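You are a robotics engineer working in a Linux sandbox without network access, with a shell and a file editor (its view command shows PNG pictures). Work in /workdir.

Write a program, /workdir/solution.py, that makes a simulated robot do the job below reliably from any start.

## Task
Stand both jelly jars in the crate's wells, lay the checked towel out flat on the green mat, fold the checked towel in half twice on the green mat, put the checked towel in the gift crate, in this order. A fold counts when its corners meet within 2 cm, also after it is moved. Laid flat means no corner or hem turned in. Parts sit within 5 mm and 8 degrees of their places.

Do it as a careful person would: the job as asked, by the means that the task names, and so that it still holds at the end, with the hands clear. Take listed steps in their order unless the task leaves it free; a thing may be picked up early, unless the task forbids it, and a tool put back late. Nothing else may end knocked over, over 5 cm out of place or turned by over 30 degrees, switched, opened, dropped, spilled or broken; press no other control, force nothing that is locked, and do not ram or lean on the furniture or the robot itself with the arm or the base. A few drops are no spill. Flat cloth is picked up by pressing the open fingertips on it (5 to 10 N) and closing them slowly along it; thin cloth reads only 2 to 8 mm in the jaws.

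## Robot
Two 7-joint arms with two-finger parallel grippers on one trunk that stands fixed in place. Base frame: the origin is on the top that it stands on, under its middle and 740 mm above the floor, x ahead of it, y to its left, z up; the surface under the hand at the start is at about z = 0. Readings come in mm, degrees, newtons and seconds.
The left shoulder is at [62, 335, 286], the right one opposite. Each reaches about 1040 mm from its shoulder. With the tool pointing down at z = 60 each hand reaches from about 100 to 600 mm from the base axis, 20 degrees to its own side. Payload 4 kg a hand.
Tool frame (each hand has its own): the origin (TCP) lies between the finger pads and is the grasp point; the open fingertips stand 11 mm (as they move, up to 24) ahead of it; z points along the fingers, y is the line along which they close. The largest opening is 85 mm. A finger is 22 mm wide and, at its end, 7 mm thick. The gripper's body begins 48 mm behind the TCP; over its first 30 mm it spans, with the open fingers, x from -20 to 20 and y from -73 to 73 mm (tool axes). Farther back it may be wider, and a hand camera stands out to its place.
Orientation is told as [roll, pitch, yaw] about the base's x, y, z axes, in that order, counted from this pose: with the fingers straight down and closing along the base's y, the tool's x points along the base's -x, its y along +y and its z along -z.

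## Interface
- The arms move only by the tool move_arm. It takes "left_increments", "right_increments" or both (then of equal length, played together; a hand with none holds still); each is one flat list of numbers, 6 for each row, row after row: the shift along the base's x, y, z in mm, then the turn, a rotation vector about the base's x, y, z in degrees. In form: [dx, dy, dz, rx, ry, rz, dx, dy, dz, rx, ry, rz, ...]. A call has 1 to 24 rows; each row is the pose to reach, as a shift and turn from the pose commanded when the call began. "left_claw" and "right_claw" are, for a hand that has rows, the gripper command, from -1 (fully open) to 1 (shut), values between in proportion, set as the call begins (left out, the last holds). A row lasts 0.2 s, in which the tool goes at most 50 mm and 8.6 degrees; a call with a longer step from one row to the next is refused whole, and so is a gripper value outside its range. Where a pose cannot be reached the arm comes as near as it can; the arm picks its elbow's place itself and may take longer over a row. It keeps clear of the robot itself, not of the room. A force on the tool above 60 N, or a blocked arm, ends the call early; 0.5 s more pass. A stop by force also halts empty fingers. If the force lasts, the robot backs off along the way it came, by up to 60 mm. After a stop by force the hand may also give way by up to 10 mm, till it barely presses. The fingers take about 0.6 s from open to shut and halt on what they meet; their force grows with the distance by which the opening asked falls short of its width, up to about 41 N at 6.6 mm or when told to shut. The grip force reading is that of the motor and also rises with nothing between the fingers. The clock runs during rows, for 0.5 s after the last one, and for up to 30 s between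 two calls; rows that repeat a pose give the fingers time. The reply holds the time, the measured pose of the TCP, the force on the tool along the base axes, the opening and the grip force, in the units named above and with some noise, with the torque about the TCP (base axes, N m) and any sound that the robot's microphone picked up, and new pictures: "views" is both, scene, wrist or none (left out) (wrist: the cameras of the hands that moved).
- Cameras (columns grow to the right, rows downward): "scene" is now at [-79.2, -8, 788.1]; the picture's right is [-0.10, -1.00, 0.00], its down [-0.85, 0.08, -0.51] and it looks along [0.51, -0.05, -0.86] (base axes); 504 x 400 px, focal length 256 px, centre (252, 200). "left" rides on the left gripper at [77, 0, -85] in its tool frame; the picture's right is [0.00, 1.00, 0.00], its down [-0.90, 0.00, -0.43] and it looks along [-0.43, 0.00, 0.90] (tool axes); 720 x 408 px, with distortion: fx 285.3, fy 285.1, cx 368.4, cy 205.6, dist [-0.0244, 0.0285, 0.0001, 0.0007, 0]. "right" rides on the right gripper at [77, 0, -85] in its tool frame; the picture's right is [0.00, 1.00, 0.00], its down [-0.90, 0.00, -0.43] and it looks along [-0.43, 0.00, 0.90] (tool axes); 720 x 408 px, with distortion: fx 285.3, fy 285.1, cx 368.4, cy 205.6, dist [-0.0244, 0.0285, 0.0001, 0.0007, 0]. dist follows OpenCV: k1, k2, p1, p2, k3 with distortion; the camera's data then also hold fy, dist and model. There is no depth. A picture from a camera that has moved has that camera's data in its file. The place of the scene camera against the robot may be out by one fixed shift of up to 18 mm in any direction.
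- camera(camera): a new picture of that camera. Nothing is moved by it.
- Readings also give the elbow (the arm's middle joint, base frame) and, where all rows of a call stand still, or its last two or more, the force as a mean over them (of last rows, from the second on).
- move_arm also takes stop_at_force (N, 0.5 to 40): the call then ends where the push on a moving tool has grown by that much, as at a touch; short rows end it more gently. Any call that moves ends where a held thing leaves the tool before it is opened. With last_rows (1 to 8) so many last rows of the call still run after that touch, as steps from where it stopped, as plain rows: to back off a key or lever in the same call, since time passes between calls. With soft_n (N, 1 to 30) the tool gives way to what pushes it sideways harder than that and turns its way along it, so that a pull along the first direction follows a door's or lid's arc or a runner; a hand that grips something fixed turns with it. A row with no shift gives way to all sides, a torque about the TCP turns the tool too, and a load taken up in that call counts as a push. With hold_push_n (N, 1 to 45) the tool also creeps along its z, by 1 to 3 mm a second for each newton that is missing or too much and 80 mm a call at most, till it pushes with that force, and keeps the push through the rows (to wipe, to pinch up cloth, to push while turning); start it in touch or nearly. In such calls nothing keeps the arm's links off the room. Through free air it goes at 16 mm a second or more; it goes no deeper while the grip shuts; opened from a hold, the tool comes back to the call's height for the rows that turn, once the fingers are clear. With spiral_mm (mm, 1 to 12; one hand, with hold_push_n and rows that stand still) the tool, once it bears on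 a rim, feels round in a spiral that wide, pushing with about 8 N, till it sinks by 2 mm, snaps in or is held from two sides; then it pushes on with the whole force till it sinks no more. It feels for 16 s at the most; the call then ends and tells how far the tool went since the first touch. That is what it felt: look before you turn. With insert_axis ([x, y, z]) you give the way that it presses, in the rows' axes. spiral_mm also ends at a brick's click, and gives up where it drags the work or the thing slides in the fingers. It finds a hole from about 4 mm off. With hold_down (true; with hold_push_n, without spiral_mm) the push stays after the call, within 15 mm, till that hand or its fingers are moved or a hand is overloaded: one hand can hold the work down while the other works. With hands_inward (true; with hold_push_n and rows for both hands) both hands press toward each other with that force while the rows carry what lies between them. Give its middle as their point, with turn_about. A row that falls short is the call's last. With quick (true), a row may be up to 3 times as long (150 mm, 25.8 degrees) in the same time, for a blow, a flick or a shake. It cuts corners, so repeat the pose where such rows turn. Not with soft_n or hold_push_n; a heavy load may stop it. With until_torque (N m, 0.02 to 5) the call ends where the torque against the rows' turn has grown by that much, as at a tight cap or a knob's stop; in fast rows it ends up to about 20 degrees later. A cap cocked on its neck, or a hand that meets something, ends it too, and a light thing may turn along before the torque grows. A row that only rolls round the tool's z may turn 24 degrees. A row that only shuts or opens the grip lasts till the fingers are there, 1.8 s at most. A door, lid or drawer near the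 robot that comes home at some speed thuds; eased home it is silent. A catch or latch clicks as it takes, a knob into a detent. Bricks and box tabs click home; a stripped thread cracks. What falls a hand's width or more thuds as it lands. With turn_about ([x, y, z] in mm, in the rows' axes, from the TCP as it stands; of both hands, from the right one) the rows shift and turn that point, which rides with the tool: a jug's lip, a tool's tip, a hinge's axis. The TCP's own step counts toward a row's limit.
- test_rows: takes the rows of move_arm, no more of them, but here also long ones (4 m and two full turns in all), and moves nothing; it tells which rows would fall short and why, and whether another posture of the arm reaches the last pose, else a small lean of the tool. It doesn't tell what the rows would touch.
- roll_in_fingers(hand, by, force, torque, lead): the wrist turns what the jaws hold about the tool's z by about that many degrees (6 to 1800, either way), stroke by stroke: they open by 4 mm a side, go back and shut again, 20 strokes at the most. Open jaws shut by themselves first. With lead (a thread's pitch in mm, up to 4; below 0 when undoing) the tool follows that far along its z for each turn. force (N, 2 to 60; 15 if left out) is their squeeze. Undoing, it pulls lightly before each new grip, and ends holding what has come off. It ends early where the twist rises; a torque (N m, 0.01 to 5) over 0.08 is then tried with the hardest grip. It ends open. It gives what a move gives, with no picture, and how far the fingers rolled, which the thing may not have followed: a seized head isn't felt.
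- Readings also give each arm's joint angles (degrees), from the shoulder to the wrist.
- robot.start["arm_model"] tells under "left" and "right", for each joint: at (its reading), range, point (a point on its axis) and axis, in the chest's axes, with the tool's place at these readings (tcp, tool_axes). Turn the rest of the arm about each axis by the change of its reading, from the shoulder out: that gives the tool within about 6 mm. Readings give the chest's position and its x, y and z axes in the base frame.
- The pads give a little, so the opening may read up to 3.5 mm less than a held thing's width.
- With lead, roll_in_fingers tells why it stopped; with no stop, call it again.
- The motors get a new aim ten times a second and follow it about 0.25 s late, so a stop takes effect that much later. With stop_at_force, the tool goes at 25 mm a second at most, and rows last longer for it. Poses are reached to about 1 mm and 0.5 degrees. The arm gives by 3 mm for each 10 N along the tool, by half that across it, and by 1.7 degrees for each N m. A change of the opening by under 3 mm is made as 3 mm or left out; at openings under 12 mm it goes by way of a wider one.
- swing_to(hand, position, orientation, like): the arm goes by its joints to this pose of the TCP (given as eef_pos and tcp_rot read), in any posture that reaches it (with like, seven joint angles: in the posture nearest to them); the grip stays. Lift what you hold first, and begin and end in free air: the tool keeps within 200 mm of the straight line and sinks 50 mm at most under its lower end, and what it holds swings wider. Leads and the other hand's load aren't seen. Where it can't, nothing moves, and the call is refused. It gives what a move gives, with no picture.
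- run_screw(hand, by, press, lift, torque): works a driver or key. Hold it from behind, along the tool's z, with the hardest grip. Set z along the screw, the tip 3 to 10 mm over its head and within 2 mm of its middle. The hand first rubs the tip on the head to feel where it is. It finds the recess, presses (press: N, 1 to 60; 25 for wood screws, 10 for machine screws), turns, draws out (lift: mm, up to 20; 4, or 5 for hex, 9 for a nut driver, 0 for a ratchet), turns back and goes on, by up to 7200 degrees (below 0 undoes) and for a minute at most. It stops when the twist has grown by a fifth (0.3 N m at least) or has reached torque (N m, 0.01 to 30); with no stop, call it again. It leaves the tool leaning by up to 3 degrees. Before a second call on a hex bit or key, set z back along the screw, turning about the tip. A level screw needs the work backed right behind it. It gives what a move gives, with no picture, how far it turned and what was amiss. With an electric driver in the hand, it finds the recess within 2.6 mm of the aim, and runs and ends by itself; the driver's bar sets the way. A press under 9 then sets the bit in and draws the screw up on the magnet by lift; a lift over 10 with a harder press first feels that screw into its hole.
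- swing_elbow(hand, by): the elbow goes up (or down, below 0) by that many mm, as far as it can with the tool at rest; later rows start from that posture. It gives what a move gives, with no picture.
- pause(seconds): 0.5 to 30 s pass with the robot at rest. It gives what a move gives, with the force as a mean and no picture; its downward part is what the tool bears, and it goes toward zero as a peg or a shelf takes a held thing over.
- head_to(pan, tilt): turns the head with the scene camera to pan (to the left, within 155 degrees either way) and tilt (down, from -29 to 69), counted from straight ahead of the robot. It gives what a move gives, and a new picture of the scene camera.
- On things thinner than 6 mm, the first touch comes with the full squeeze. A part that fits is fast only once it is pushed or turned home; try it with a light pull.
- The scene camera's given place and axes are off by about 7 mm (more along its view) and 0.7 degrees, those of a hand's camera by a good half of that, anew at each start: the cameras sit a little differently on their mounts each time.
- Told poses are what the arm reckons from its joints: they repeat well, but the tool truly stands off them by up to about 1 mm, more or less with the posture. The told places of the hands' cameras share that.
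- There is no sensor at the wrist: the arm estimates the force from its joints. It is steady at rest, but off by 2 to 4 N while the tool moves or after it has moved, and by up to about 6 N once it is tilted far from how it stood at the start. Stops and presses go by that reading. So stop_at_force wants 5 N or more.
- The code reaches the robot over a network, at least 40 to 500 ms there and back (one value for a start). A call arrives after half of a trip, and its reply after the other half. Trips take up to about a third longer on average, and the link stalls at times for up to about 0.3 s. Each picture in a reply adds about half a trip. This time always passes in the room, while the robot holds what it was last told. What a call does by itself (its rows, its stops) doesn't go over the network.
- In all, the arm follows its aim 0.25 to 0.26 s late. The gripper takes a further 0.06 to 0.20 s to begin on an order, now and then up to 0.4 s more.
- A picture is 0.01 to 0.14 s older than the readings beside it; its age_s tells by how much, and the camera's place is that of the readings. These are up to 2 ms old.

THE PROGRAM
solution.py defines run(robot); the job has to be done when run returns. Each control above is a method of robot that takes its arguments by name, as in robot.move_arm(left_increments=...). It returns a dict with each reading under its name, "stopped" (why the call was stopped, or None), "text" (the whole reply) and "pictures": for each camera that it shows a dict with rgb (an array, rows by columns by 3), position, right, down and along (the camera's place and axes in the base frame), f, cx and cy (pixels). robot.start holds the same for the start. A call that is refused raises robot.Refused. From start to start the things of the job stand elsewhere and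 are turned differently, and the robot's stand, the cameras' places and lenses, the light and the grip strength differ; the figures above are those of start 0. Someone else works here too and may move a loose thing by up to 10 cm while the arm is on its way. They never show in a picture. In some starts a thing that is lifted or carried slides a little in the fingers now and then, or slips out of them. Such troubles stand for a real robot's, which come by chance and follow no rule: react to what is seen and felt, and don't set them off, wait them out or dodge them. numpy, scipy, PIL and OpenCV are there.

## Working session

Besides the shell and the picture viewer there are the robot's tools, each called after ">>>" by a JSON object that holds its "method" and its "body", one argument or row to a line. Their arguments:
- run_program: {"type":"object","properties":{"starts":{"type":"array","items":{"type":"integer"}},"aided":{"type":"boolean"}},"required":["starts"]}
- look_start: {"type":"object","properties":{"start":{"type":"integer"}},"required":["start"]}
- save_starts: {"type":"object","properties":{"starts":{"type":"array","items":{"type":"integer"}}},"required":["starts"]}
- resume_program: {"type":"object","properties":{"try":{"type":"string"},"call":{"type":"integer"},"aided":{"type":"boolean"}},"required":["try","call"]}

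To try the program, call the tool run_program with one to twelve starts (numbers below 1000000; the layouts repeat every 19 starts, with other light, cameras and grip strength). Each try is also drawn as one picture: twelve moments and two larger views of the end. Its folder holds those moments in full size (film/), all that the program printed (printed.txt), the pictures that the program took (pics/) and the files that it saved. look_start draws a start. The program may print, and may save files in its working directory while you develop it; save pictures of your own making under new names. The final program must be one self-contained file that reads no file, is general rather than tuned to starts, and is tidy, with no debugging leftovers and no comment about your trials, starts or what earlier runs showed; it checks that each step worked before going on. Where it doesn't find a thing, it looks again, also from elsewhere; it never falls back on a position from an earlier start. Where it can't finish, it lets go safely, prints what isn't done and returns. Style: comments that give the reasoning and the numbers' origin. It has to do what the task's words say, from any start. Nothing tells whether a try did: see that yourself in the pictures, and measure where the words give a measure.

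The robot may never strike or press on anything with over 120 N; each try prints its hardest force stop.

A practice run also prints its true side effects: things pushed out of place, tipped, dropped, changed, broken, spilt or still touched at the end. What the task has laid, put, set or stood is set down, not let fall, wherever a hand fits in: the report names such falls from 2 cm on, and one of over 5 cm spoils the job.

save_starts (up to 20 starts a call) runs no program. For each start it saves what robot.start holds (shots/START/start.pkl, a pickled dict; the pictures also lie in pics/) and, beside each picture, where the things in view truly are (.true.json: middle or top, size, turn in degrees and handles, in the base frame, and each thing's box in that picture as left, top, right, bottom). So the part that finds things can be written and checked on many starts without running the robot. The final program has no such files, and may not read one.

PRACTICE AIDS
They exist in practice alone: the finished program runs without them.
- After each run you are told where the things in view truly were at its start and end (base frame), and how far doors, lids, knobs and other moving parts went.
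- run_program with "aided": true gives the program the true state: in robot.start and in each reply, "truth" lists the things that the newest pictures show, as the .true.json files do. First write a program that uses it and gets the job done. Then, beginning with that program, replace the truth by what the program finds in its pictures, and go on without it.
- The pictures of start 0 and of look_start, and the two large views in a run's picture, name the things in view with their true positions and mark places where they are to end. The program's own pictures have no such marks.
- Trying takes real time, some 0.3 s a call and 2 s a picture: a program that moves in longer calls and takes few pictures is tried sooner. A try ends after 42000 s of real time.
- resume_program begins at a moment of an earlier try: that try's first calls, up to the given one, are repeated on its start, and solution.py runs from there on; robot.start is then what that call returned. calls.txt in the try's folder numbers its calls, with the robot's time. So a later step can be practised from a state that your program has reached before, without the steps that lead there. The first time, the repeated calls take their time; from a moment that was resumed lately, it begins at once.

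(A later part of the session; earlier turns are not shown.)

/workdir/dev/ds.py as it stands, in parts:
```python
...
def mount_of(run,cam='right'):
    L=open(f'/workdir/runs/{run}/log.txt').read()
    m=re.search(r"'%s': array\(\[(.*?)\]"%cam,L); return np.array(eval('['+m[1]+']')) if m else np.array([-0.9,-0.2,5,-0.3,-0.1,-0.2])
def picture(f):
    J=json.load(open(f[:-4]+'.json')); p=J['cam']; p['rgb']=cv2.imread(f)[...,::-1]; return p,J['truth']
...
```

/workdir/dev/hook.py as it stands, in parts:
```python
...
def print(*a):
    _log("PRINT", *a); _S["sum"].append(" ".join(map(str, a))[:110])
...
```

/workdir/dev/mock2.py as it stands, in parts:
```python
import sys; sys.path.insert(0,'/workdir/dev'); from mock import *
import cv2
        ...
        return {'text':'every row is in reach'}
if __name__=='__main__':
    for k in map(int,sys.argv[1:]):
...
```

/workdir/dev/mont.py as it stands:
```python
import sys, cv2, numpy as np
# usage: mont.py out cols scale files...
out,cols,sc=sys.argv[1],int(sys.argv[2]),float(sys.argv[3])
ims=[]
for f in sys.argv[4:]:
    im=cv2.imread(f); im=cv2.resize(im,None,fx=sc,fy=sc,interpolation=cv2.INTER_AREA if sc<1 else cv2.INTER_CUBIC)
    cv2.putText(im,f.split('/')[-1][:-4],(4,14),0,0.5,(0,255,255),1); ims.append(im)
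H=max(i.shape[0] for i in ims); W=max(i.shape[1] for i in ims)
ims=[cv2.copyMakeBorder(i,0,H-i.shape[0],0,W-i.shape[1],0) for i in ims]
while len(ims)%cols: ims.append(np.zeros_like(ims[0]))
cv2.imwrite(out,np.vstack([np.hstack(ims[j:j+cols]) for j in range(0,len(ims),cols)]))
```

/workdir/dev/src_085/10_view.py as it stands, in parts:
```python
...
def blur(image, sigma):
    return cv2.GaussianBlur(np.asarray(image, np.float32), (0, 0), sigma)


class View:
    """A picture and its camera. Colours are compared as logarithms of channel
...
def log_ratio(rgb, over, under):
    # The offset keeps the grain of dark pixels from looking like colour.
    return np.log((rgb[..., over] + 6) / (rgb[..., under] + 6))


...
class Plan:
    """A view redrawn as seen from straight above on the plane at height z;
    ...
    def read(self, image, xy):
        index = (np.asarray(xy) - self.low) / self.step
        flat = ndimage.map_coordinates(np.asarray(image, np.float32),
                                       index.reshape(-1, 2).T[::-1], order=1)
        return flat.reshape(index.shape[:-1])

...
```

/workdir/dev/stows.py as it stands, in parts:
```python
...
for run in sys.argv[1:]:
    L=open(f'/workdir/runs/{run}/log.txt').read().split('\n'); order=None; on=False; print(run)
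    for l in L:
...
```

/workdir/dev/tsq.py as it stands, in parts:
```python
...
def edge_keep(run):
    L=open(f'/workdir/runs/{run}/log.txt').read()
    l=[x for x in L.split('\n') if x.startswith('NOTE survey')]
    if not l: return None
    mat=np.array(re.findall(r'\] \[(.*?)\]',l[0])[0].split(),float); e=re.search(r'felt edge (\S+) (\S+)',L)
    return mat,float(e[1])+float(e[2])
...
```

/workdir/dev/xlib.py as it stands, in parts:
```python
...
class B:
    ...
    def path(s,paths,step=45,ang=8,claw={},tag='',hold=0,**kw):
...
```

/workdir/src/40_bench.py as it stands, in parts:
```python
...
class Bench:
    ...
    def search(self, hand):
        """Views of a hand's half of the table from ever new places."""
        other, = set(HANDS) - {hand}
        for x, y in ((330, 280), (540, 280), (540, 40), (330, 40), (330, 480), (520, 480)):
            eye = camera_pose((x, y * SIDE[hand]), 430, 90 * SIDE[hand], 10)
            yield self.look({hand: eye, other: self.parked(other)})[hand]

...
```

```bash
cd /workdir && for r in 087_start{247,248,252,259,261} 086_start{231,241}; do echo "== $r"; grep -B4 "PRINT Trying the towel again: the towel slipped" runs/$r/log.txt | sed -E 's/ +/ /g; s/\[ /[/g; s/q\[[^]]*\]//g' | cut -c1-260; done; diff dev/src_085/60_cloth.py src/60_cloth.py
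```

```text
== 087_start247
85 lay_out.pinch t 220.4 {'hold_push_n': 7, 'left_claw': 1.0, 'right_claw': 1.0} l:[661.8 -227.9 8.6 176.3 -37.2 2.7] F[-0.6, -2.2, 9.1] w4.9 [0.08, -0.15]  r:[312. -237.1 6.1 -177. 2.7 0.1] F[0.4, 2.8, 7.6] w7.7 [-0.07, 0.14] 
86 pinch.try_move t 222.1 l:[660.3 -225.9 21.3 176.3 -36.7 2.2] F[0.4, -2.5, 0.9] w2.8  r:[311.3 -237.5 24.7 -177.1 2.9 0.1] F[0.5, 1.3, -1.0] w7.3 
87 spread.lay_out t 226.9 l:[174.5 -37.8 272. 264.2 -0.4 -0.1] F[0.2, -0.8, 1.0] w2.8  r:[175.3 -387.6 272. -89.1 0.1 -0.1] F[1.0, 0.5, -1.4] w7.3 
88 spread.lay_out t 228.9 {'stop_at_force': 7} STOP stopped in row 8 (left hand): the held thing left the tool; l:[175.5 -2.7 272.1 264.4 0. 0.2] F[-1.3, 0.3, 0.3] w0.0  r:[175.1 -423.2 271.9 -89.2 -0.2 0.1] F[-0.2, 1.4, -1.0] w6.6 
PRINT Trying the towel again: the towel slipped from the fingers
--
125 lay_out.pinch t 316.1 {'hold_push_n': 7, 'left_claw': 1.0, 'right_claw': 1.0} l:[563.7 -48.8 2.7 41.6 -0.1 0.2] F[-1.2, -1.0, 6.9] w4.9 [0.12, -0.18]  r:[436.2 -330.4 5. -134.7 -0.6 0.1] F[0.5, 0.7, 6.8] w3.5 [-0.21, -0.05] 
126 pinch.try_move t 317.6 l:[562.6 -47.9 24.6 41.6 0.2 -0.1] F[-1.9, -0.5, 1.3] w2.4  r:[433.9 -329.8 24.7 -134.8 -0.3 -0. ] F[1.0, 1.7, -1.2] w2.8 
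127 spread.lay_out t 321.3 l:[690.5 -58.6 423.1 66.4 -27.9 17.2] F[-2.0, -3.0, -0.2] w2.4  r:[690.4 -368.7 424.4 -110.6 -17.3 0.8] F[0.6, 2.2, -1.9] w2.8 
128 spread.lay_out t 324.1 {'stop_at_force': 7} STOP stopped in row 11 (right hand): the force on the tool change l:[689.1 -19.3 424.7 66. -27.8 17.6] F[-1.7, -3.3, 1.1] w2.4  r:[689.9 -408.1 424.4 -110.2 -18.2 0.8] F[-0.3, 0.4, -0.8] w0.7 
PRINT Trying the towel again: the towel slipped from the fingers
== 087_start248
40 lay_out.pinch t 99.5 {'hold_push_n': 7, 'left_claw': 1.0, 'right_claw': 1.0} l:[523.3 -225.3 7.9 186.7 -11.1 -0.9] F[0.0, -2.8, 7.1] w3.2 [0.46, -0.15]  r:[699. -310.2 4.9 -132.4 -0.2 0.2] F[-0.6, 1.4, 6.8] w2.4 [0.07, 0.01] 
41 pinch.try_move t 100.5 l:[521.4 -223.1 21.1 186.6 -10.7 -1.3] F[-0.1, -1.0, -0.4] w2.0  r:[697.4 -312.9 21.6 -132.4 -0.1 0.2] F[1.4, -1.8, -2.8] w2.4 
42 spread.lay_out t 105.7 l:[176. -113.3 451.9 123.2 0.1 0.2] F[-1.3, -1.3, -0.4] w2.0  r:[175.2 -311.8 451.9 -196.1 -0.2 -0.3] F[1.3, 0.0, -1.6] w2.4 
43 spread.lay_out t 111.2 {'stop_at_force': 7} STOP stopped in row 24 (left hand): the held thing left the tool; l:[176.4 5.5 452. 123.2 -0. -0. ] F[-0.5, -2.0, -0.3] w0.0  r:[174.7 -431.2 451.7 -196.1 -0.3 -0.2] F[0.9, -1.1, -1.4] w2.4 
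PRINT Trying the towel again: the towel slipped from the fingers
== 087_start252
136 lay_out.pinch t 369.7 {'hold_push_n': 7, 'left_claw': 1.0, 'right_claw': 1.0} l:[331.1 -13.6 4.3 43. 0. 0.3] F[-1.7, 1.6, 8.8] w1.6 [-0.09, 0.01]  r:[360.7 -405. 5.6 -95.3 -0.3 0. ] F[-1.6, 0.4, 6.9] w6.8 [0.04, -0.12] 
137 pinch.try_move t 371.3 l:[331.4 -12.8 24.3 43. 0.1 0.2] F[-0.3, 0.5, -0.7] w1.2  r:[360.8 -405.2 24.9 -95.4 -0.2 0. ] F[0.0, 2.3, -0.2] w2.4 
138 spread.lay_out t 374.8 l:[689.9 -16.9 291.1 39. -15.4 8.2] F[-0.3, 0.2, -0.6] w1.2  r:[689.6 -410.3 290.5 -99.9 -3.3 0.6] F[-0.4, 0.7, -1.9] w2.4 
139 spread.lay_out t 376.4 {'stop_at_force': 7} STOP stopped in row 4 (right hand): the force on the tool changed l:[689.5 -10.7 291.7 38.8 -15.4 8.6] F[-0.9, 1.0, 0.0] w0.0  r:[690.3 -416.1 291.6 -99.6 -3.8 0.5] F[0.1, 1.3, -1.0] w2.4 
PRINT Trying the towel again: the towel slipped from the fingers
== 087_start259
75 lay_out.pinch t 197.6 {'hold_push_n': 7, 'left_claw': 1.0, 'right_claw': 1.0} l:[372.2 -4.5 4.6 31.4 -0. 0.6] F[-0.2, -0.2, 7.0] w3.0 [0.01, -0.17]  r:[357.8 -383.1 5. -102.7 -0.2 0.1] F[-1.7, -0.2, 6.2] w3.3 [0.36, -0.23] 
76 pinch.try_move t 198.7 l:[371.9 -2.7 24.3 31.5 0.2 0.3] F[0.6, 1.0, -0.8] w2.2  r:[357.9 -383.2 25.2 -102.7 -0.2 0. ] F[-0.7, 1.3, 0.8] w3.0 
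77 spread.lay_out t 201.9 l:[689.4 -24. 292.3 33.8 -15.4 8.8] F[-0.5, -0.9, -1.6] w2.2  r:[688.8 -403.2 291. -101.1 -2.9 0.2] F[0.1, 0.4, -0.2] w3.0 
78 spread.lay_out t 203.7 {'stop_at_force': 7} STOP stopped in row 6 (right hand): the held thing left the tool; l:[690.7 4.4 291.7 33.6 -15.9 8.7] F[-0.6, 0.6, -0.5] w2.2  r:[689.5 -431.4 292.1 -100.8 -4.3 0.6] F[-0.4, -0.3, -1.0] w0.0 
PRINT Trying the towel again: the towel slipped from the fingers
== 087_start261
58 lay_out.pinch t 164.5 {'hold_push_n': 7, 'left_claw': 1.0, 'right_claw': 1.0} l:[547.2 -31.3 3.4 74.6 -0. 0.2] F[0.1, 0.0, 7.0] w3.6 [-0.04, 0.1]  r:[488.4 -389.6 2.8 -110.9 -0.4 -0.2] F[-1.0, 0.6, 7.1] w5.6 [0.07, -0.02] 
59 pinch.try_move t 166.2 l:[545.4 -29.9 23.4 74.6 0.1 -0. ] F[-1.8, -0.5, -1.8] w3.6  r:[487.3 -389.6 24.6 -110.9 -0.2 -0.2] F[0.6, -0.4, -1.2] w2.3 
60 spread.lay_out t 169.1 l:[689.9 -80.6 271.4 83.8 -17.4 11.5] F[-3.0, -0.3, -1.1] w3.6  r:[690.4 -445.1 271.5 -101.8 -2.8 0.7] F[-0.6, 0.8, -1.0] w2.3 
61 spread.lay_out t 171.2 {'stop_at_force': 7} STOP stopped in row 7 (left hand): the held thing left the tool; l:[689.4 -50. 271.2 83.6 -17.5 11.8] F[-2.1, 1.8, -0.4] w0.0  r:[690.3 -476.1 270.5 -101.7 -3.9 0.7] F[-0.6, 1.5, -0.2] w2.3 
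PRINT Trying the towel again: the towel slipped from the fingers
--
116 lay_out.pinch t 306.6 {'hold_push_n': 7, 'left_claw': 1.0, 'right_claw': 1.0} l:[529.7 -74.5 3.5 79.9 -0.3 0.5] F[-2.9, 0.7, 7.8] w2.9 [0.06, -0.25]  r:[516.7 -467.8 2.8 -94.5 -0.3 0.4] F[-1.4, -0.1, 7.1] w3.6 [-0.17, 0.06] 
117 pinch.try_move t 307.9 l:[529.6 -73.8 22.5 79.9 -0.1 0.3] F[-0.2, -0.2, -0.4] w2.9  r:[516.2 -468.1 25.1 -94.6 -0.3 0.3] F[-0.4, -0.4, -1.7] w3.2 
118 spread.lay_out t 312.3 l:[175. -64.6 271.7 82.1 0.1 -0.4] F[1.5, -1.5, -1.0] w2.9  r:[175.7 -460. 270.9 -92.9 0.2 -0.1] F[-0.4, 0.8, -1.4] w3.2 
119 spread.lay_out t 314.0 {'stop_at_force': 7} STOP stopped in row 4 (right hand): the held thing left the tool; l:[174.9 -48.5 271.7 82.1 0.2 -0.3] F[1.2, -0.5, -0.3] w2.9  r:[175.7 -475.4 271.1 -92.5 0.2 -0.3] F[-0.8, 0.1, 0.2] w0.0 
PRINT Trying the towel again: the towel slipped from the fingers
== 086_start231
42 lay_out.pinch t 114.2 {'hold_push_n': 7, 'left_claw': 1.0, 'right_claw': 1.0} l:[474.5 -159.4 4.7 201.5 -0.2 0.1] F[1.6, -3.5, 6.3] w1.2 [0.33, 0.07]  r:[655.2 -283.3 5.1 -134.3 -0.3 -0.1] F[0.3, -0.1, 6.7] w2.8 [0.03, 0.04] 
43 pinch.try_move t 115.2 l:[471.6 -156.4 21.6 201.5 0.2 -0.3] F[1.0, -1.0, -2.7] w1.2  r:[654.3 -283.2 24.7 -134.3 -0.1 -0.1] F[-0.3, -0.4, -0.2] w2.4 
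44 spread.lay_out t 119.4 l:[174.2 -102.1 459.3 146.6 0.3 0.3] F[1.7, -0.8, -2.7] w0.8  r:[174.5 -324. 458. -189.2 0.1 -0. ] F[-0.2, -0.6, 0.2] w2.8 
45 spread.lay_out t 124.4 {'stop_at_force': 7} l:[175.4 5.1 458.9 146.8 0.4 0.4] F[0.9, -2.6, -2.4] w0.8  r:[174.7 -431.1 458.5 -189.2 0.4 -0.2] F[0.8, 0.5, 0.6] w2.8 
PRINT Trying the towel again: the towel slipped from the fingers
== 086_start241
109 lay_out.pinch t 291.4 {'hold_push_n': 7, 'left_claw': 1.0, 'right_claw': 1.0} l:[513.9 -19.8 4.4 78.2 -0.6 0.2] F[0.2, -0.7, 7.8] w12.0 [-0.12, -0.33]  r:[539. -395.9 2.5 -87.5 0.1 0.1] F[-0.6, -2.1, 6.0] w2.3 [0.21, -0.1] 
110 pinch.try_move t 292.9 l:[512. -18.7 23.5 78.3 0.1 0.2] F[-0.5, -0.7, -0.1] w3.6  r:[538.2 -395.8 24.6 -87.5 0.2 0. ] F[2.1, 0.3, -1.6] w2.3 
111 spread.lay_out t 296.6 l:[174.6 -23.7 268.9 74.1 -0.3 -0.1] F[-1.0, -0.8, 0.3] w3.6  r:[174.4 -402.7 268.4 -91.5 -0.5 -0.1] F[1.6, 1.8, -2.7] w2.3 
112 spread.lay_out t 298.4 {'stop_at_force': 7} STOP stopped in row 5 (left hand): the held thing left the tool; l:[175. 0.6 269. 74.1 -0.2 -0.4] F[-1.8, 0.1, -0.3] w0.0  r:[174.9 -426.6 268.5 -91.5 -0.4 0. ] F[1.4, 0.9, -2.1] w2.3 
PRINT Trying the towel again: the towel slipped from the fingers
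```

```bash
cd /workdir && cat > dev/taut.py <<'E'
import sys,re,glob,numpy as np
rows=[]
for f in sorted(glob.glob('/workdir/runs/0[6-9]*/log.txt')):
    L=open(f).read().split('\n')
    for i,l in enumerate(L):
        if 'lay_out' in l and 'stop_at_force' in l and ' l:[' in l:
            def parse(l):
                P=[np.array(p.split(),float) for p in re.findall(r' [lr]:\[(.*?)\]',l)]; F=[np.array(eval('['+p+']')) for p in re.findall(r' F\[(.*?)\]',l)]; w=[float(x) for x in re.findall(r' w(\d\S*)',l)]
                return P,F,w
            k=i-1
            while ' l:[' not in L[k]: k-=1
            P0,F0,w0=parse(L[k]); P,F,w=parse(l)
            if len(P0)<2: continue
            why='left' if 'left the tool' in l else 'force' if 'force on' in l else 'other' if 'STOP' in l else 'none'
            sp=[x for x in L[i+1:i+3] if x.startswith('NOTE span')]
            rows.append((f.split('/')[-2],l.split()[0],re.search(r"force': ([\d.]+)",l)[1],why,np.linalg.norm(P0[0][:2]-P0[1][:2]),np.linalg.norm(P[0][:2]-P[1][:2]),w0,w,F[0][1]-F0[0][1],F[1][1]-F0[1][1]))
import collections
print(len(rows),collections.Counter((r[2],r[3],min(r[7])<=1) for r in rows))
for r in rows[-int(sys.argv[1]):]: print(r[0][4:],r[1],r[3],'%.0f>%.0f'%r[4:6],r[6],r[7],'%.0f %.0f'%r[8:], 'SLIP' if min(r[7])<=1 else '')
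E
python3 dev/taut.py 75
```

```text
238 Counter({('7', 'force', False): 177, ('7', 'none', False): 47, ('7', 'left', True): 11, ('7', 'force', True): 2, ('7', 'none', True): 1})
start247 45 force 222>409 [2.1, 10.5] [2.4, 10.8] -6 5 
start247 71 none 240>264 [2.8, 3.1] [2.8, 3.1] -2 4 
start247 88 left 350>421 [2.8, 7.3] [0.0, 6.6] 1 1 SLIP
start247 109 force 373>415 [2.4, 2.1] [2.8, 2.1] -4 2 
start247 128 force 310>389 [2.4, 2.8] [2.4, 0.7] -0 -2 SLIP
start247 147 none 368>430 [3.1, 2.8] [3.1, 3.5] -3 3 
start247 168 none 421>436 [2.4, 3.1] [2.4, 3.5] -2 0 
start247 184 force 223>230 [3.5, 2.4] [3.5, 2.4] -3 2 
start247 200 force 290>362 [2.4, 3.1] [2.4, 3.1] -0 -1 
start248 43 left 199>437 [2.0, 2.4] [0.0, 2.4] -1 -1 SLIP
start248 63 force 374>391 [2.4, 5.6] [2.4, 2.0] 2 -2 
start248 81 none 395>410 [2.4, 2.4] [2.4, 2.4] -3 4 
start248 97 force 402>413 [2.4, 2.4] [2.4, 2.4] -4 2 
start251 58 force 246>254 [2.3, 3.2] [2.3, 3.2] -3 0 
start251 77 none 206>244 [2.3, 2.3] [2.3, 2.3] 1 0 
start251 94 force 353>367 [2.8, 2.8] [2.8, 2.8] -4 2 
start251 111 force 364>366 [2.3, 2.8] [2.3, 2.8] -2 3 
start251 127 force 399>408 [2.3, 2.8] [2.3, 2.8] -3 5 
start251 151 force 401>410 [2.8, 2.3] [2.8, 2.3] -3 3 
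start252 55 none 172>406 [3.6, 1.6] [3.6, 1.6] -2 1 
start252 56 none 406>434 [3.6, 1.6] [4.0, 1.6] -2 5 
start252 74 force 295>361 [6.4, 2.8] [6.4, 2.8] -2 3 
start252 90 none 222>255 [2.4, 2.4] [2.4, 2.4] -2 1 
start252 106 force 350>384 [2.4, 2.4] [2.4, 2.4] -2 3 
start252 123 force 382>395 [2.8, 2.4] [2.8, 2.4] -3 4 
start252 139 force 393>405 [1.2, 2.4] [0.0, 2.4] 1 1 SLIP
start252 158 force 356>359 [2.4, 3.2] [2.4, 3.2] -2 3 
start252 175 none 396>417 [2.4, 2.8] [2.4, 2.8] -4 3 
start252 191 force 396>413 [2.4, 3.2] [2.4, 2.8] -3 1 
start253 46 force 207>394 [2.3, 10.1] [2.3, 10.1] -3 4 
start253 65 force 319>331 [2.3, 2.3] [2.3, 2.3] -3 3 
start253 82 none 390>410 [2.7, 2.3] [2.7, 2.3] -4 6 
start253 107 force 400>406 [2.3, 2.3] [2.3, 2.3] -5 4 
start255 62 force 308>330 [2.9, 3.6] [2.9, 3.6] -3 3 
start255 79 force 182>183 [4.1, 2.9] [4.1, 2.9] -0 -2 
start255 98 force 338>376 [2.9, 2.9] [2.9, 2.9] -1 -1 
start255 114 force 395>407 [2.9, 2.4] [2.9, 2.4] -1 3 
start256 50 none 243>435 [2.3, 2.3] [2.3, 2.3] -2 2 
start256 68 force 347>376 [2.3, 2.9] [2.3, 2.9] -2 -0 
start256 84 force 272>280 [2.9, 2.3] [2.9, 2.3] 0 2 
start256 101 force 358>402 [2.0, 11.3] [2.0, 11.3] -5 5 
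start256 117 force 334>342 [4.1, 2.3] [4.1, 2.3] 0 2 
start256 142 force 390>405 [2.3, 2.0] [2.3, 1.7] -2 3 
start256 159 force 398>411 [2.9, 2.9] [2.9, 2.9] -4 5 
start258 45 none 214>435 [2.4, 3.2] [2.4, 3.2] 1 0 
start258 63 none 242>271 [2.8, 2.8] [2.8, 2.8] -6 4 
start258 103 force 302>310 [2.8, 2.4] [2.8, 2.0] -1 2 
start258 119 none 252>268 [2.0, 2.4] [2.0, 2.4] -6 6 
start258 135 force 393>406 [2.4, 2.8] [2.4, 2.8] -2 2 
start258 151 force 399>408 [2.4, 2.8] [2.4, 2.8] -3 3 
start259 43 force 214>348 [2.2, 3.7] [3.0, 3.7] -3 4 
start259 62 force 315>353 [3.3, 3.0] [3.3, 3.0] -1 1 
start259 78 left 379>436 [2.2, 3.0] [2.2, 0.0] 2 -1 SLIP
start259 97 force 346>354 [1.5, 3.0] [1.5, 3.0] -4 3 
start259 115 force 342>356 [2.2, 3.7] [2.2, 3.3] -4 4 
start259 132 force 391>396 [2.2, 1.9] [2.2, 1.9] -4 1 
start259 149 force 396>405 [2.2, 2.2] [2.2, 2.2] -4 4 
start259 173 none 402>414 [2.2, 3.0] [2.2, 3.0] -5 6 
start259 198 none 404>413 [3.0, 2.2] [3.0, 2.2] -4 5 
start259 222 force 256>266 [2.2, 3.0] [2.2, 3.0] -6 3 
start261 45 force 212>389 [2.0, 2.9] [2.0, 3.6] -4 4 
start261 61 left 365>426 [3.6, 2.3] [0.0, 2.3] 2 1 SLIP
start261 86 force 347>360 [2.3, 11.5] [2.3, 12.1] -2 3 
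start261 103 none 395>405 [2.9, 3.2] [2.9, 3.2] -2 4 
start261 119 left 395>427 [2.9, 3.2] [2.9, 0.0] 1 -1 SLIP
start261 143 none 423>436 [2.0, 2.9] [2.0, 3.2] -3 0 
start261 159 force 227>233 [4.0, 2.9] [4.0, 2.9] 2 -2 
start261 176 force 325>376 [3.2, 2.3] [3.2, 2.3] -2 2 
start261 192 none 396>416 [3.2, 2.3] [3.2, 2.3] -4 5 
start263 44 force 178>380 [2.5, 3.6] [2.5, 3.6] -5 4 
start263 62 force 375>386 [2.5, 2.9] [2.5, 2.9] -3 4 
start263 79 force 397>411 [2.9, 2.9] [2.9, 2.9] -4 5 
start263 145 force 196>201 [3.6, 4.0] [3.2, 1.5] -5 4 
start263 162 force 370>373 [2.5, 2.5] [2.5, 2.5] -2 1 
start263 187 force 400>413 [2.5, 2.5] [2.5, 2.5] -4 3 
```

```bash
cd /workdir && grep -h "NOTE option" runs/0[6-9]*/log.txt | grep True | awk '{for(i=1;i<=NF;i++) if($i=="turn") print int(($(i+1)<0?-$(i+1):$(i+1))/10)*10}' | sort -n | uniq -c | tr '\n' ' '; echo; grep -l "other arm" runs/0[5-9]*/log.txt; grep -E "TOWEL|NOTE (quad|gaps)" runs/087_start259/log.txt | tail -14 | cut -c1-220; python3 dev/mont.py view/m.png 3 0.7 $(ls runs/087_start259/t*.png | tail -6)
```

```text
     96 0      20 10      14 20      11 30      12 40      18 50       8 60       5 70      28 80      20 90       7 100       1 150 
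runs/051_start7/log.txt
runs/066_start191/log.txt
runs/066_start193/log.txt
runs/068_start7/log.txt
runs/072_start212/log.txt
runs/072_start217/log.txt
runs/072_start223/log.txt
runs/086_start228/log.txt
runs/086_start229/log.txt
runs/086_start230/log.txt
runs/086_start231/log.txt
runs/086_start232/log.txt
runs/086_start235/log.txt
runs/086_start236/log.txt
runs/086_start239/log.txt
runs/086_start241/log.txt
runs/086_start242/log.txt
runs/086_start243/log.txt
runs/087_start247/log.txt
runs/087_start251/log.txt
runs/087_start252/log.txt
runs/087_start255/log.txt
runs/087_start256/log.txt
runs/087_start259/log.txt
runs/087_start261/log.txt
TOWEL 156 area 0.93 open 0.94 top 23.0 own [[309, 2, 9], [601, -3, 4], [594, -423, 1], [309, -424, 10]] d03 426 d12 420 d01 292 d23 285 dmax 512
NOTE quad [[312.0, -432.0], [593.0, -433.0], [600.0, -1.0], [307.0, 2.0]] sides [280.9 431.6 293.6 433.9] lacking [ 4.7 10.7  3.6  2.8] area 0.928
TOWEL 164 area 0.96 open 0.98 top 20.0 own [[163, -2, 6], [457, 1, 6], [454, -431, 9], [161, -422, 15]] d03 420 d12 432 d01 294 d23 293 dmax 518
NOTE quad [[156.0, -427.0], [452.0, -436.0], [455.0, 3.0], [160.0, 0.0]] sides [296.6 439.4 295.5 427.2] lacking [0.8 2.3 1.5 2.6] area 0.96
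TOWEL 180 area 0.98 open 1.0 top 13.0 own [[333, 27, 7], [619, 19, 3], [607, -412, 5], [315, -403, 13]] d03 430 d12 431 d01 286 d23 292 dmax 520
NOTE quad [[316.0, -407.0], [610.0, -415.0], [617.0, 19.0], [332.0, 27.0]] sides [293.6 435.  285.2 434.9] lacking [1.3 4.5 2.3 2.5] area 0.978
TOWEL 189 area 0.95 open 0.96 top 21.0 own [[161, 0, 7], [454, 7, 6], [453, -428, 9], [159, -417, 16]] d03 417 d12 435 d01 293 d23 294 dmax 518
NOTE quad [[152.0, -425.0], [451.0, -433.0], [453.0, 7.0], [157.0, 2.0]] sides [299.8 439.9 295.2 426.6] lacking [2.5 2.5 1.5 1.5] area 0.955
TOWEL 205 area 0.95 open 0.96 top 18.0 own [[305, 2, 8], [594, 7, 3], [591, -417, 1], [304, -425, 15]] d03 427 d12 424 d01 289 d23 287 dmax 520
NOTE quad [[303.0, -429.0], [590.0, -427.0], [594.0, 8.0], [304.0, 3.0]] sides [287.6 434.5 289.9 432. ] lacking [ 2.1 11.1  2.4  2.3] area 0.953
TOWEL 213 area 0.95 open 0.96 top 21.0 own [[162, -2, 6], [456, 4, 5], [451, -425, 9], [159, -419, 16]] d03 417 d12 429 d01 294 d23 292 dmax 517
NOTE quad [[152.0, -426.0], [449.0, -431.0], [454.0, 6.0], [159.0, 0.0]] sides [296.5 436.7 295.2 426. ] lacking [0.4 2.3 1.8 2.1] area 0.946
TOWEL 231 area 0.95 open 0.96 top 19.0 own [[686, -13, 3], [682, -297, 2], [258, -298, 6], [260, -6, 15]] d03 426 d12 424 d01 284 d23 292 dmax 514
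NOTE quad [[254.0, -298.0], [678.0, -298.0], [685.0, -11.0], [255.0, -4.0]] sides [424.2 287.4 430.6 294.5] lacking [4.  2.1 4.4 4.1] area 0.953
```

View /workdir/view/m.png

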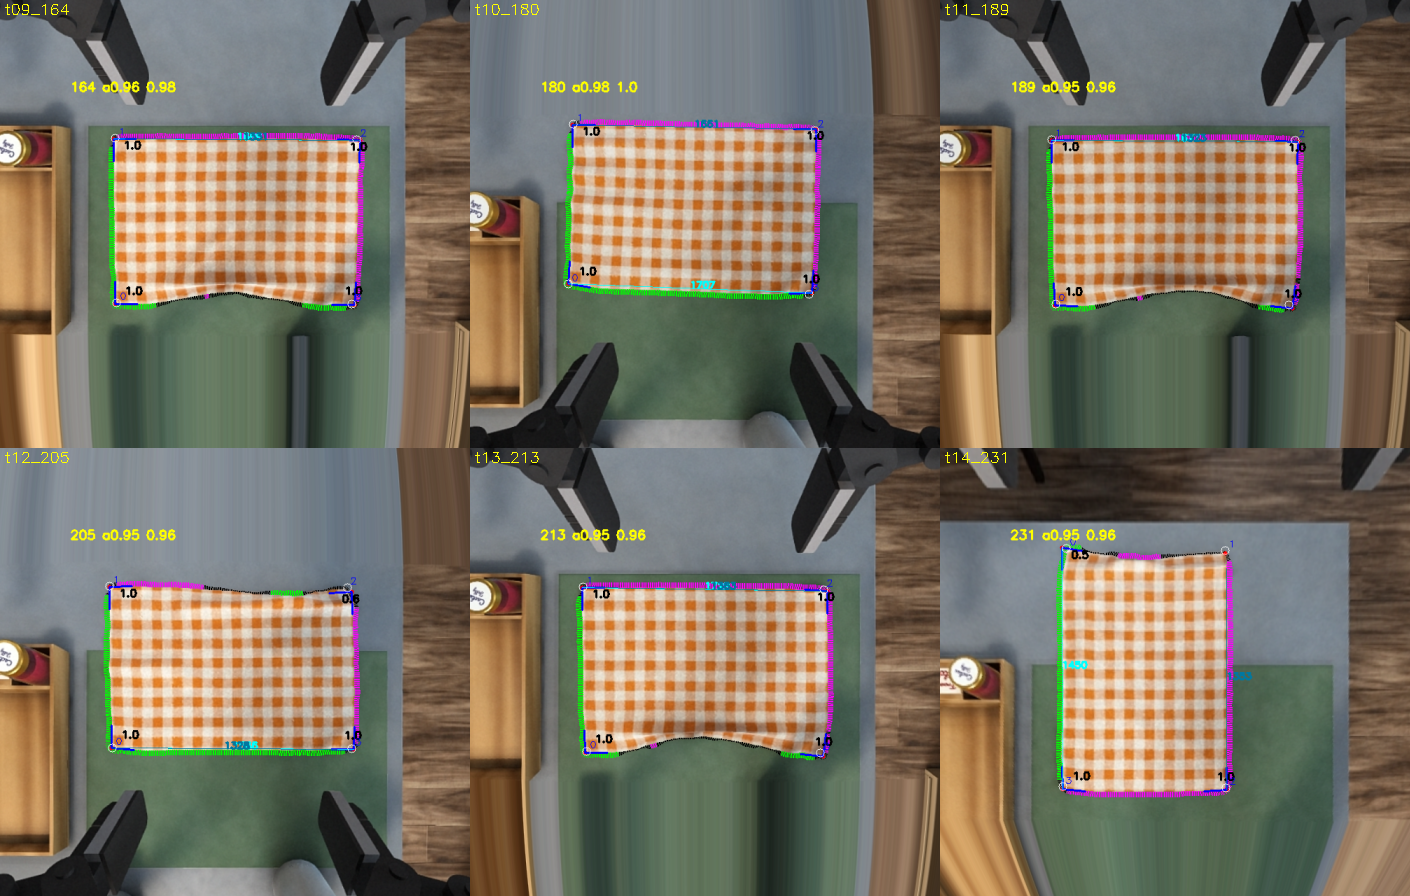

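```bash
cd /workdir && cat > dev/slides.py <<'E'
import sys,re,glob,numpy as np
bad=[]
for f in sorted(sum((glob.glob(f'/workdir/runs/{p}/log.txt') for p in sys.argv[1:]),[])):
    L=open(f).read().split('\n'); prev=None; slid=None; k=0
    for i,l in enumerate(L):
        if 'slide_home' in l and ' l:[' in l:
            P=[np.array(p.split(),float) for p in re.findall(r' [lr]:\[(.*?)\]',l)]; F=[eval('['+p+']')[2] for p in re.findall(r' F\[(.*?)\]',l)]
            if P[0][2]<12: slid=(slid or [])+[(P,F)]
        if l.startswith('TOWEL'):
            k+=1; q=[x for x in L[i+1:i+2] if 'quad' in x]; s=re.search(r'sides \[(.*?)\]',q[0])[1].split() if q else ''
            if slid:
                ok=any('feel_edge' in x or 'fold_lengthwise' in x for x in L[i+1:i+6]); P,F=slid[-1]; P0,F0=slid[-2]
                print(f.split('/')[-2],l.split()[1],prev,'->',l.split()[3],s[3],'open',l.split()[5],'OK ' if ok else 'BAD','z',P[0][2],P[1][2],'F',F,'gap %.0f>%.0f'%(np.linalg.norm(P0[0][:2]-P0[1][:2]),np.linalg.norm(P[0][:2]-P[1][:2])),'way %.0f'%np.linalg.norm(P[0][:2]-P0[0][:2]))
                if not ok: bad.append(glob.glob(f[:-7]+f't{k:02d}_*.png')[0])
            slid=None; prev=(l.split()[3],s[3] if s else '')
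open('/workdir/view/bad.txt','w').write(' '.join(bad))
E
python3 dev/slides.py '072*' '08[0-7]*'; python3 dev/mont.py view/m.png 4 0.55 $(cat view/bad.txt)
```

```text
072_start210 150 ('0.89', '435.') -> 0.99 433. open 0.99 OK  z 4.2 7.5 F [8.5, 10.8] gap 358>359 way 139
072_start213 138 ('0.92', '438.') -> 0.99 436.4 open 1.0 OK  z 3.6 7.4 F [7.3, 15.3] gap 361>360 way 155
072_start215 91 ('0.86', '435.7') -> 0.99 433.6 open 0.99 OK  z 4.5 7.7 F [7.1, 10.9] gap 358>360 way 135
072_start217 144 ('0.96', '436.3') -> 1.00 433.1 open 1.0 OK  z 4.5 6.1 F [7.2, 11.3] gap 360>359 way 140
072_start218 145 ('0.94', '433.') -> 0.98 432.1 open 1.0 OK  z 4.5 7.9 F [9.5, 6.6] gap 357>355 way 144
072_start219 92 ('0.94', '438.3') -> 0.98 435. open 0.98 OK  z 5.4 5.3 F [6.6, 6.4] gap 362>360 way 149
072_start220 168 ('0.97', '433.2') -> 1.00 433.4 open 1.0 BAD z 4.4 7.7 F [5.7, 14.1] gap 355>357 way 174
072_start220 193 ('0.99', '436.6') -> 1.00 437.2 open 1.0 BAD z 4.3 7.6 F [10.7, 10.0] gap 358>360 way 181
072_start221 173 ('0.87', '431.1') -> 0.97 425.3 open 0.98 OK  z 4.8 7.7 F [10.2, 6.3] gap 354>352 way 144
072_start223 95 ('0.90', '440.2') -> 0.99 436. open 0.99 BAD z 4.6 7.4 F [6.8, 9.0] gap 363>363 way 177
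072_start223 119 ('0.94', '441.4') -> 0.97 433.8 open 0.97 BAD z 4.5 7.6 F [6.7, 5.8] gap 364>363 way 177
072_start223 145 ('0.97', '439.6') -> 0.97 435. open 0.97 BAD z 4.5 7.5 F [7.1, 9.5] gap 363>362 way 178
072_start223 169 ('0.95', '441.') -> 0.98 435.7 open 0.99 BAD z 4.3 7.6 F [7.7, 5.7] gap 364>363 way 176
072_start225 93 ('0.96', '434.6') -> 0.99 433.6 open 1.0 BAD z 4.5 7.4 F [7.8, 13.4] gap 358>359 way 180
072_start225 117 ('0.89', '437.1') -> 0.98 429. open 0.98 OK  z 4.5 7.4 F [4.2, 7.6] gap 360>360 way 177
086_start228 96 ('0.91', '436.8') -> 1.00 430.9 open 1.0 OK  z 4.6 8.3 F [8.7, 9.1] gap 360>359 way 140
086_start229 111 ('0.96', '433.2') -> 1.00 433.2 open 1.0 OK  z 4.2 7.7 F [7.9, 7.3] gap 356>356 way 142
086_start230 95 ('0.96', '433.3') -> 0.98 428.9 open 0.99 OK  z 4.2 7.9 F [9.6, 6.9] gap 356>355 way 144
086_start231 113 ('0.95', '427.4') -> 0.99 426.1 open 1.0 OK  z 4.5 8.7 F [6.0, 14.1] gap 349>350 way 141
086_start232 124 ('0.96', '434.7') -> 0.99 433.5 open 1.0 OK  z 4.2 7.0 F [6.9, 11.1] gap 357>358 way 144
086_start235 105 ('0.93', '425.2') -> 0.98 424.8 open 0.99 OK  z 4.3 6.9 F [10.8, 8.7] gap 348>349 way 165
086_start236 97 ('0.91', '433.1') -> 0.99 431.7 open 0.99 OK  z 4.4 5.4 F [8.8, 7.5] gap 357>357 way 144
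086_start238 93 ('0.96', '434.9') -> 0.99 434.4 open 1.0 OK  z 4.1 5.2 F [7.8, 7.8] gap 358>359 way 144
086_start239 137 ('0.86', '430.1') -> 0.98 430.9 open 1.0 OK  z 4.5 8.3 F [6.4, 13.0] gap 353>351 way 183
086_start241 214 ('0.90', '434.6') -> 0.99 432.9 open 1.0 OK  z 4.2 8.5 F [9.2, 7.9] gap 357>357 way 143
086_start242 92 ('0.93', '437.2') -> 1.00 434.5 open 0.99 OK  z 4.3 7.9 F [8.2, 6.8] gap 361>359 way 181
086_start243 113 ('0.93', '435.5') -> 0.99 426.6 open 0.99 OK  z 4.3 8.0 F [7.9, 7.9] gap 360>356 way 136
087_start248 112 ('0.96', '438.9') -> 1.00 431. open 1.0 OK  z 4.3 8.0 F [7.7, 4.0] gap 363>361 way 140
087_start251 142 ('0.92', '433.2') -> 0.96 427.2 open 0.97 BAD z 4.3 7.4 F [6.4, 7.1] gap 357>354 way 140
087_start251 166 ('0.91', '435.4') -> 0.97 431. open 0.97 OK  z 4.5 7.5 F [6.3, 11.4] gap 359>358 way 141
087_start252 206 ('0.92', '431.') -> 0.99 430.6 open 1.0 OK  z 4.2 8.5 F [6.4, 10.9] gap 353>354 way 140
087_start253 97 ('0.87', '422.9') -> 0.98 417.9 open 0.98 BAD z 4.4 8.5 F [9.9, 12.2] gap 345>345 way 139
087_start253 123 ('0.95', '429.5') -> 0.98 425.4 open 0.99 OK  z 4.5 8.3 F [9.1, 13.7] gap 353>351 way 141
087_start255 129 ('0.95', '433.7') -> 0.99 430.5 open 1.0 OK  z 4.0 5.8 F [7.5, 10.3] gap 357>356 way 138
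087_start256 132 ('0.88', '428.7') -> 0.95 428.5 open 0.99 BAD z 4.5 8.6 F [9.3, 12.7] gap 352>350 way 150
087_start256 174 ('0.92', '435.') -> 0.99 429.6 open 1.0 OK  z 4.7 8.9 F [6.3, 9.4] gap 358>357 way 142
087_start258 171 ('0.96', '434.5') -> 0.99 429.4 open 1.0 OK  z 4.3 8.6 F [9.4, 12.6] gap 358>355 way 180
087_start259 164 ('0.93', '433.9') -> 0.96 427.2 open 0.98 BAD z 3.8 8.7 F [8.2, 11.2] gap 358>355 way 146
087_start259 189 ('0.98', '434.9') -> 0.95 426.6 open 0.96 BAD z 3.9 8.9 F [8.8, 10.4] gap 358>357 way 171
087_start259 213 ('0.95', '432.') -> 0.95 426. open 0.96 BAD z 3.8 8.7 F [10.1, 12.5] gap 354>355 way 142
087_start261 212 ('0.96', '429.6') -> 0.99 426.6 open 1.0 OK  z 4.8 8.4 F [5.6, 13.0] gap 353>351 way 184
087_start263 94 ('0.94', '430.1') -> 0.99 425.3 open 0.99 OK  z 4.0 7.8 F [7.2, 8.2] gap 353>352 way 183
087_start263 177 ('0.96', '435.2') -> 0.94 421.1 open 0.94 BAD z 4.1 7.7 F [10.3, 8.7] gap 359>357 way 191
087_start263 203 ('0.88', '437.') -> 0.99 435.7 open 1.0 OK  z 4.2 8.1 F [7.8, 12.9] gap 359>358 way 183
```

View /workdir/view/m.png

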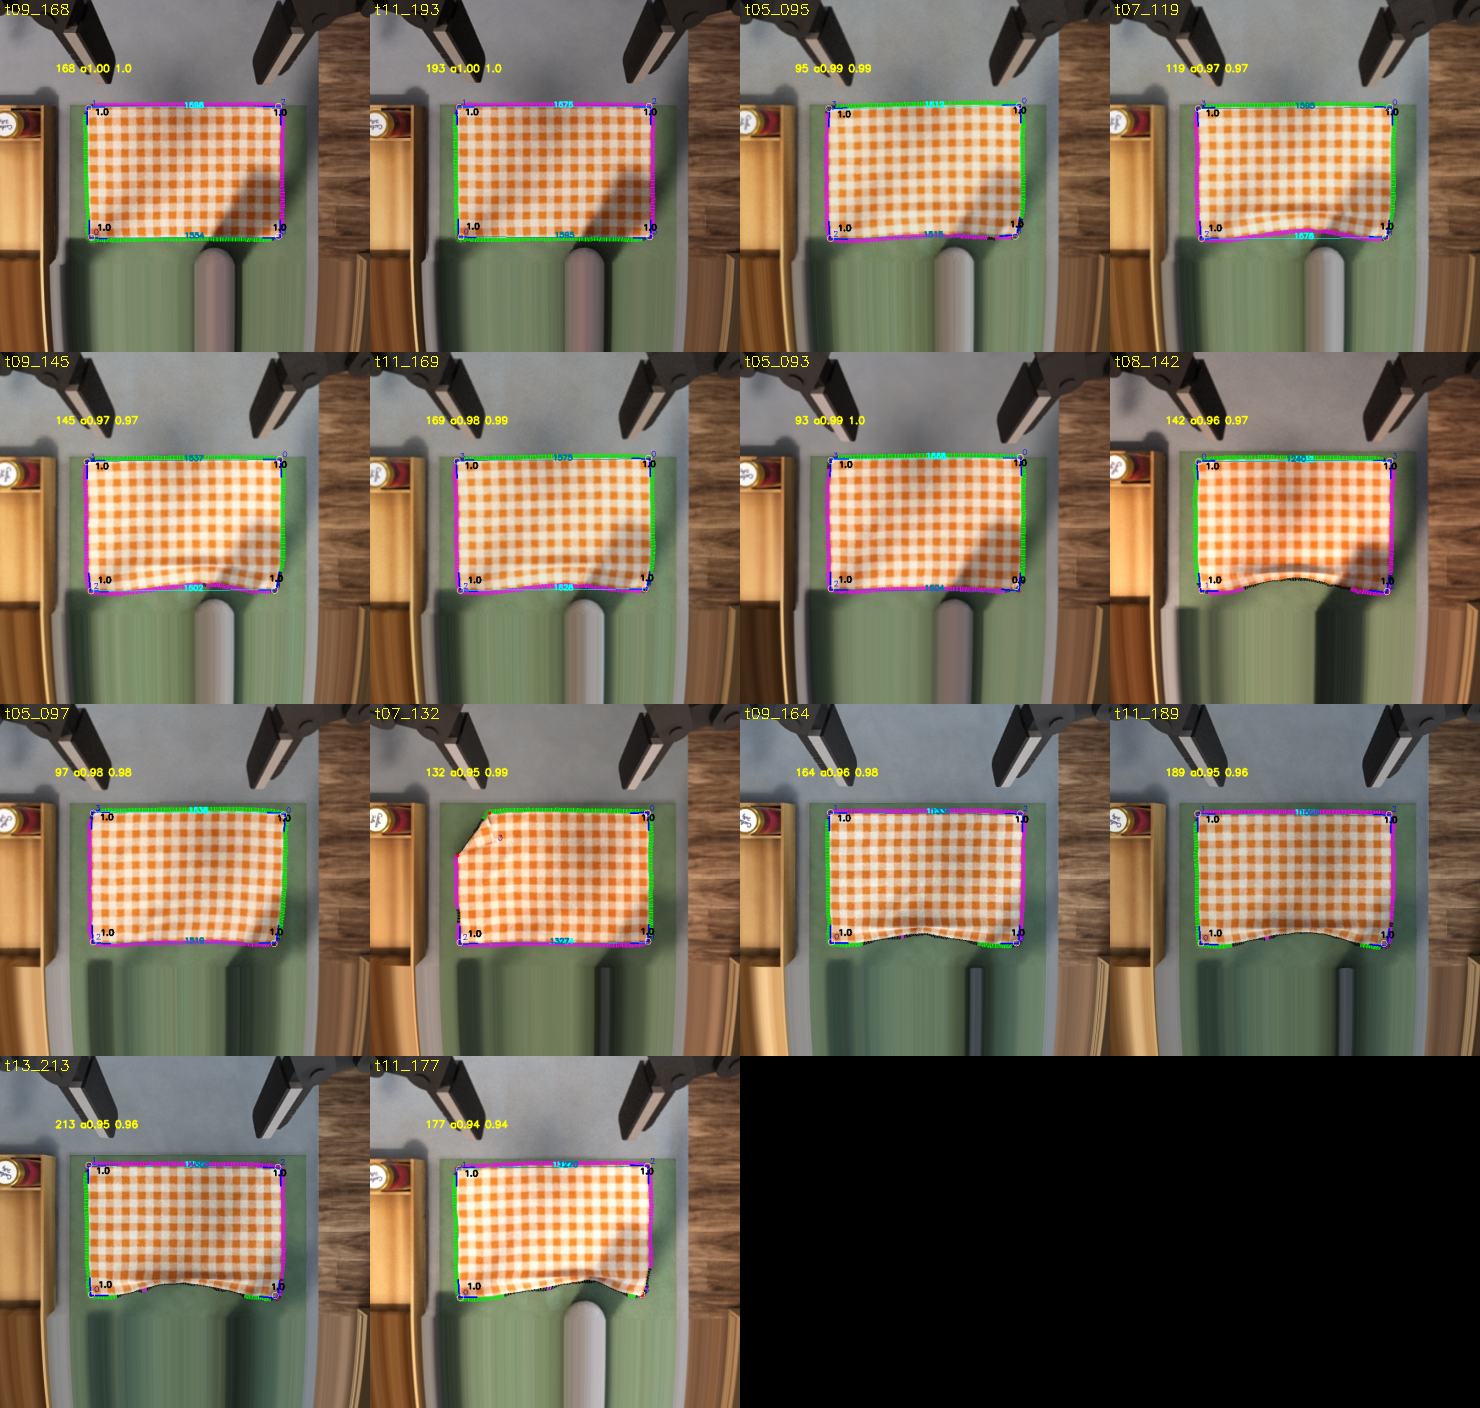

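```bash
cd /workdir && cat > dev/tbay.py <<'E'
import sys; sys.path.insert(0,'/workdir/dev'); from ds import *
def crate_of(run):
    l=[x for x in open(f'/workdir/runs/{run}/log.txt') if x.startswith('NOTE survey')][0]
    return np.array(re.findall(r'\] \[(.*?)\] \{',l)[0].split('[')[-1].split(),float)
if __name__=='__main__':
  ims=[]
  for s in (248,251,253,255,256,258):
    run=f'087_start{s}'; fs=sorted(glob.glob(f'/workdir/runs/{run}/p*look_right.png'))[-2:]; row=[]
    for f in fs:
        p,T=picture(f); v=M.View(p,'right',mount_of(run)); cr=crate_of(run)
        pl=M.Plan(v,cr[:2]-(190,120),cr[:2]+(130,120),10.,1.0)
        rgb=pl.rgb*pl.seen[...,None]
        a=M.blur(M.log_ratio(pl.rgb,0,1),1); b=M.blur(M.log_ratio(pl.rgb,1,2),1)
        g=lambda x,lo,hi: np.repeat(np.clip((x-lo)/(hi-lo)*255,0,255)[...,None],3,-1)*pl.seen[...,None]
        row+=[rgb[...,::-1],g(pl.rgb[...,0],60,255)]
        if f==fs[0]: row+=[g(b-1.0*a,-.2,.5)]
    ims.append(np.hstack(row))
  cv2.imwrite('/workdir/view/m.png',np.vstack(ims))
E
python3 dev/tbay.py
```

```text
Traceback (most recent call last):
  File "/workdir/dev/tbay.py", line 17, in <module>
    ims.append(np.hstack(row))
               ~~~~~~~~~^^^^^
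ValueError: need at least one array to concatenate
```

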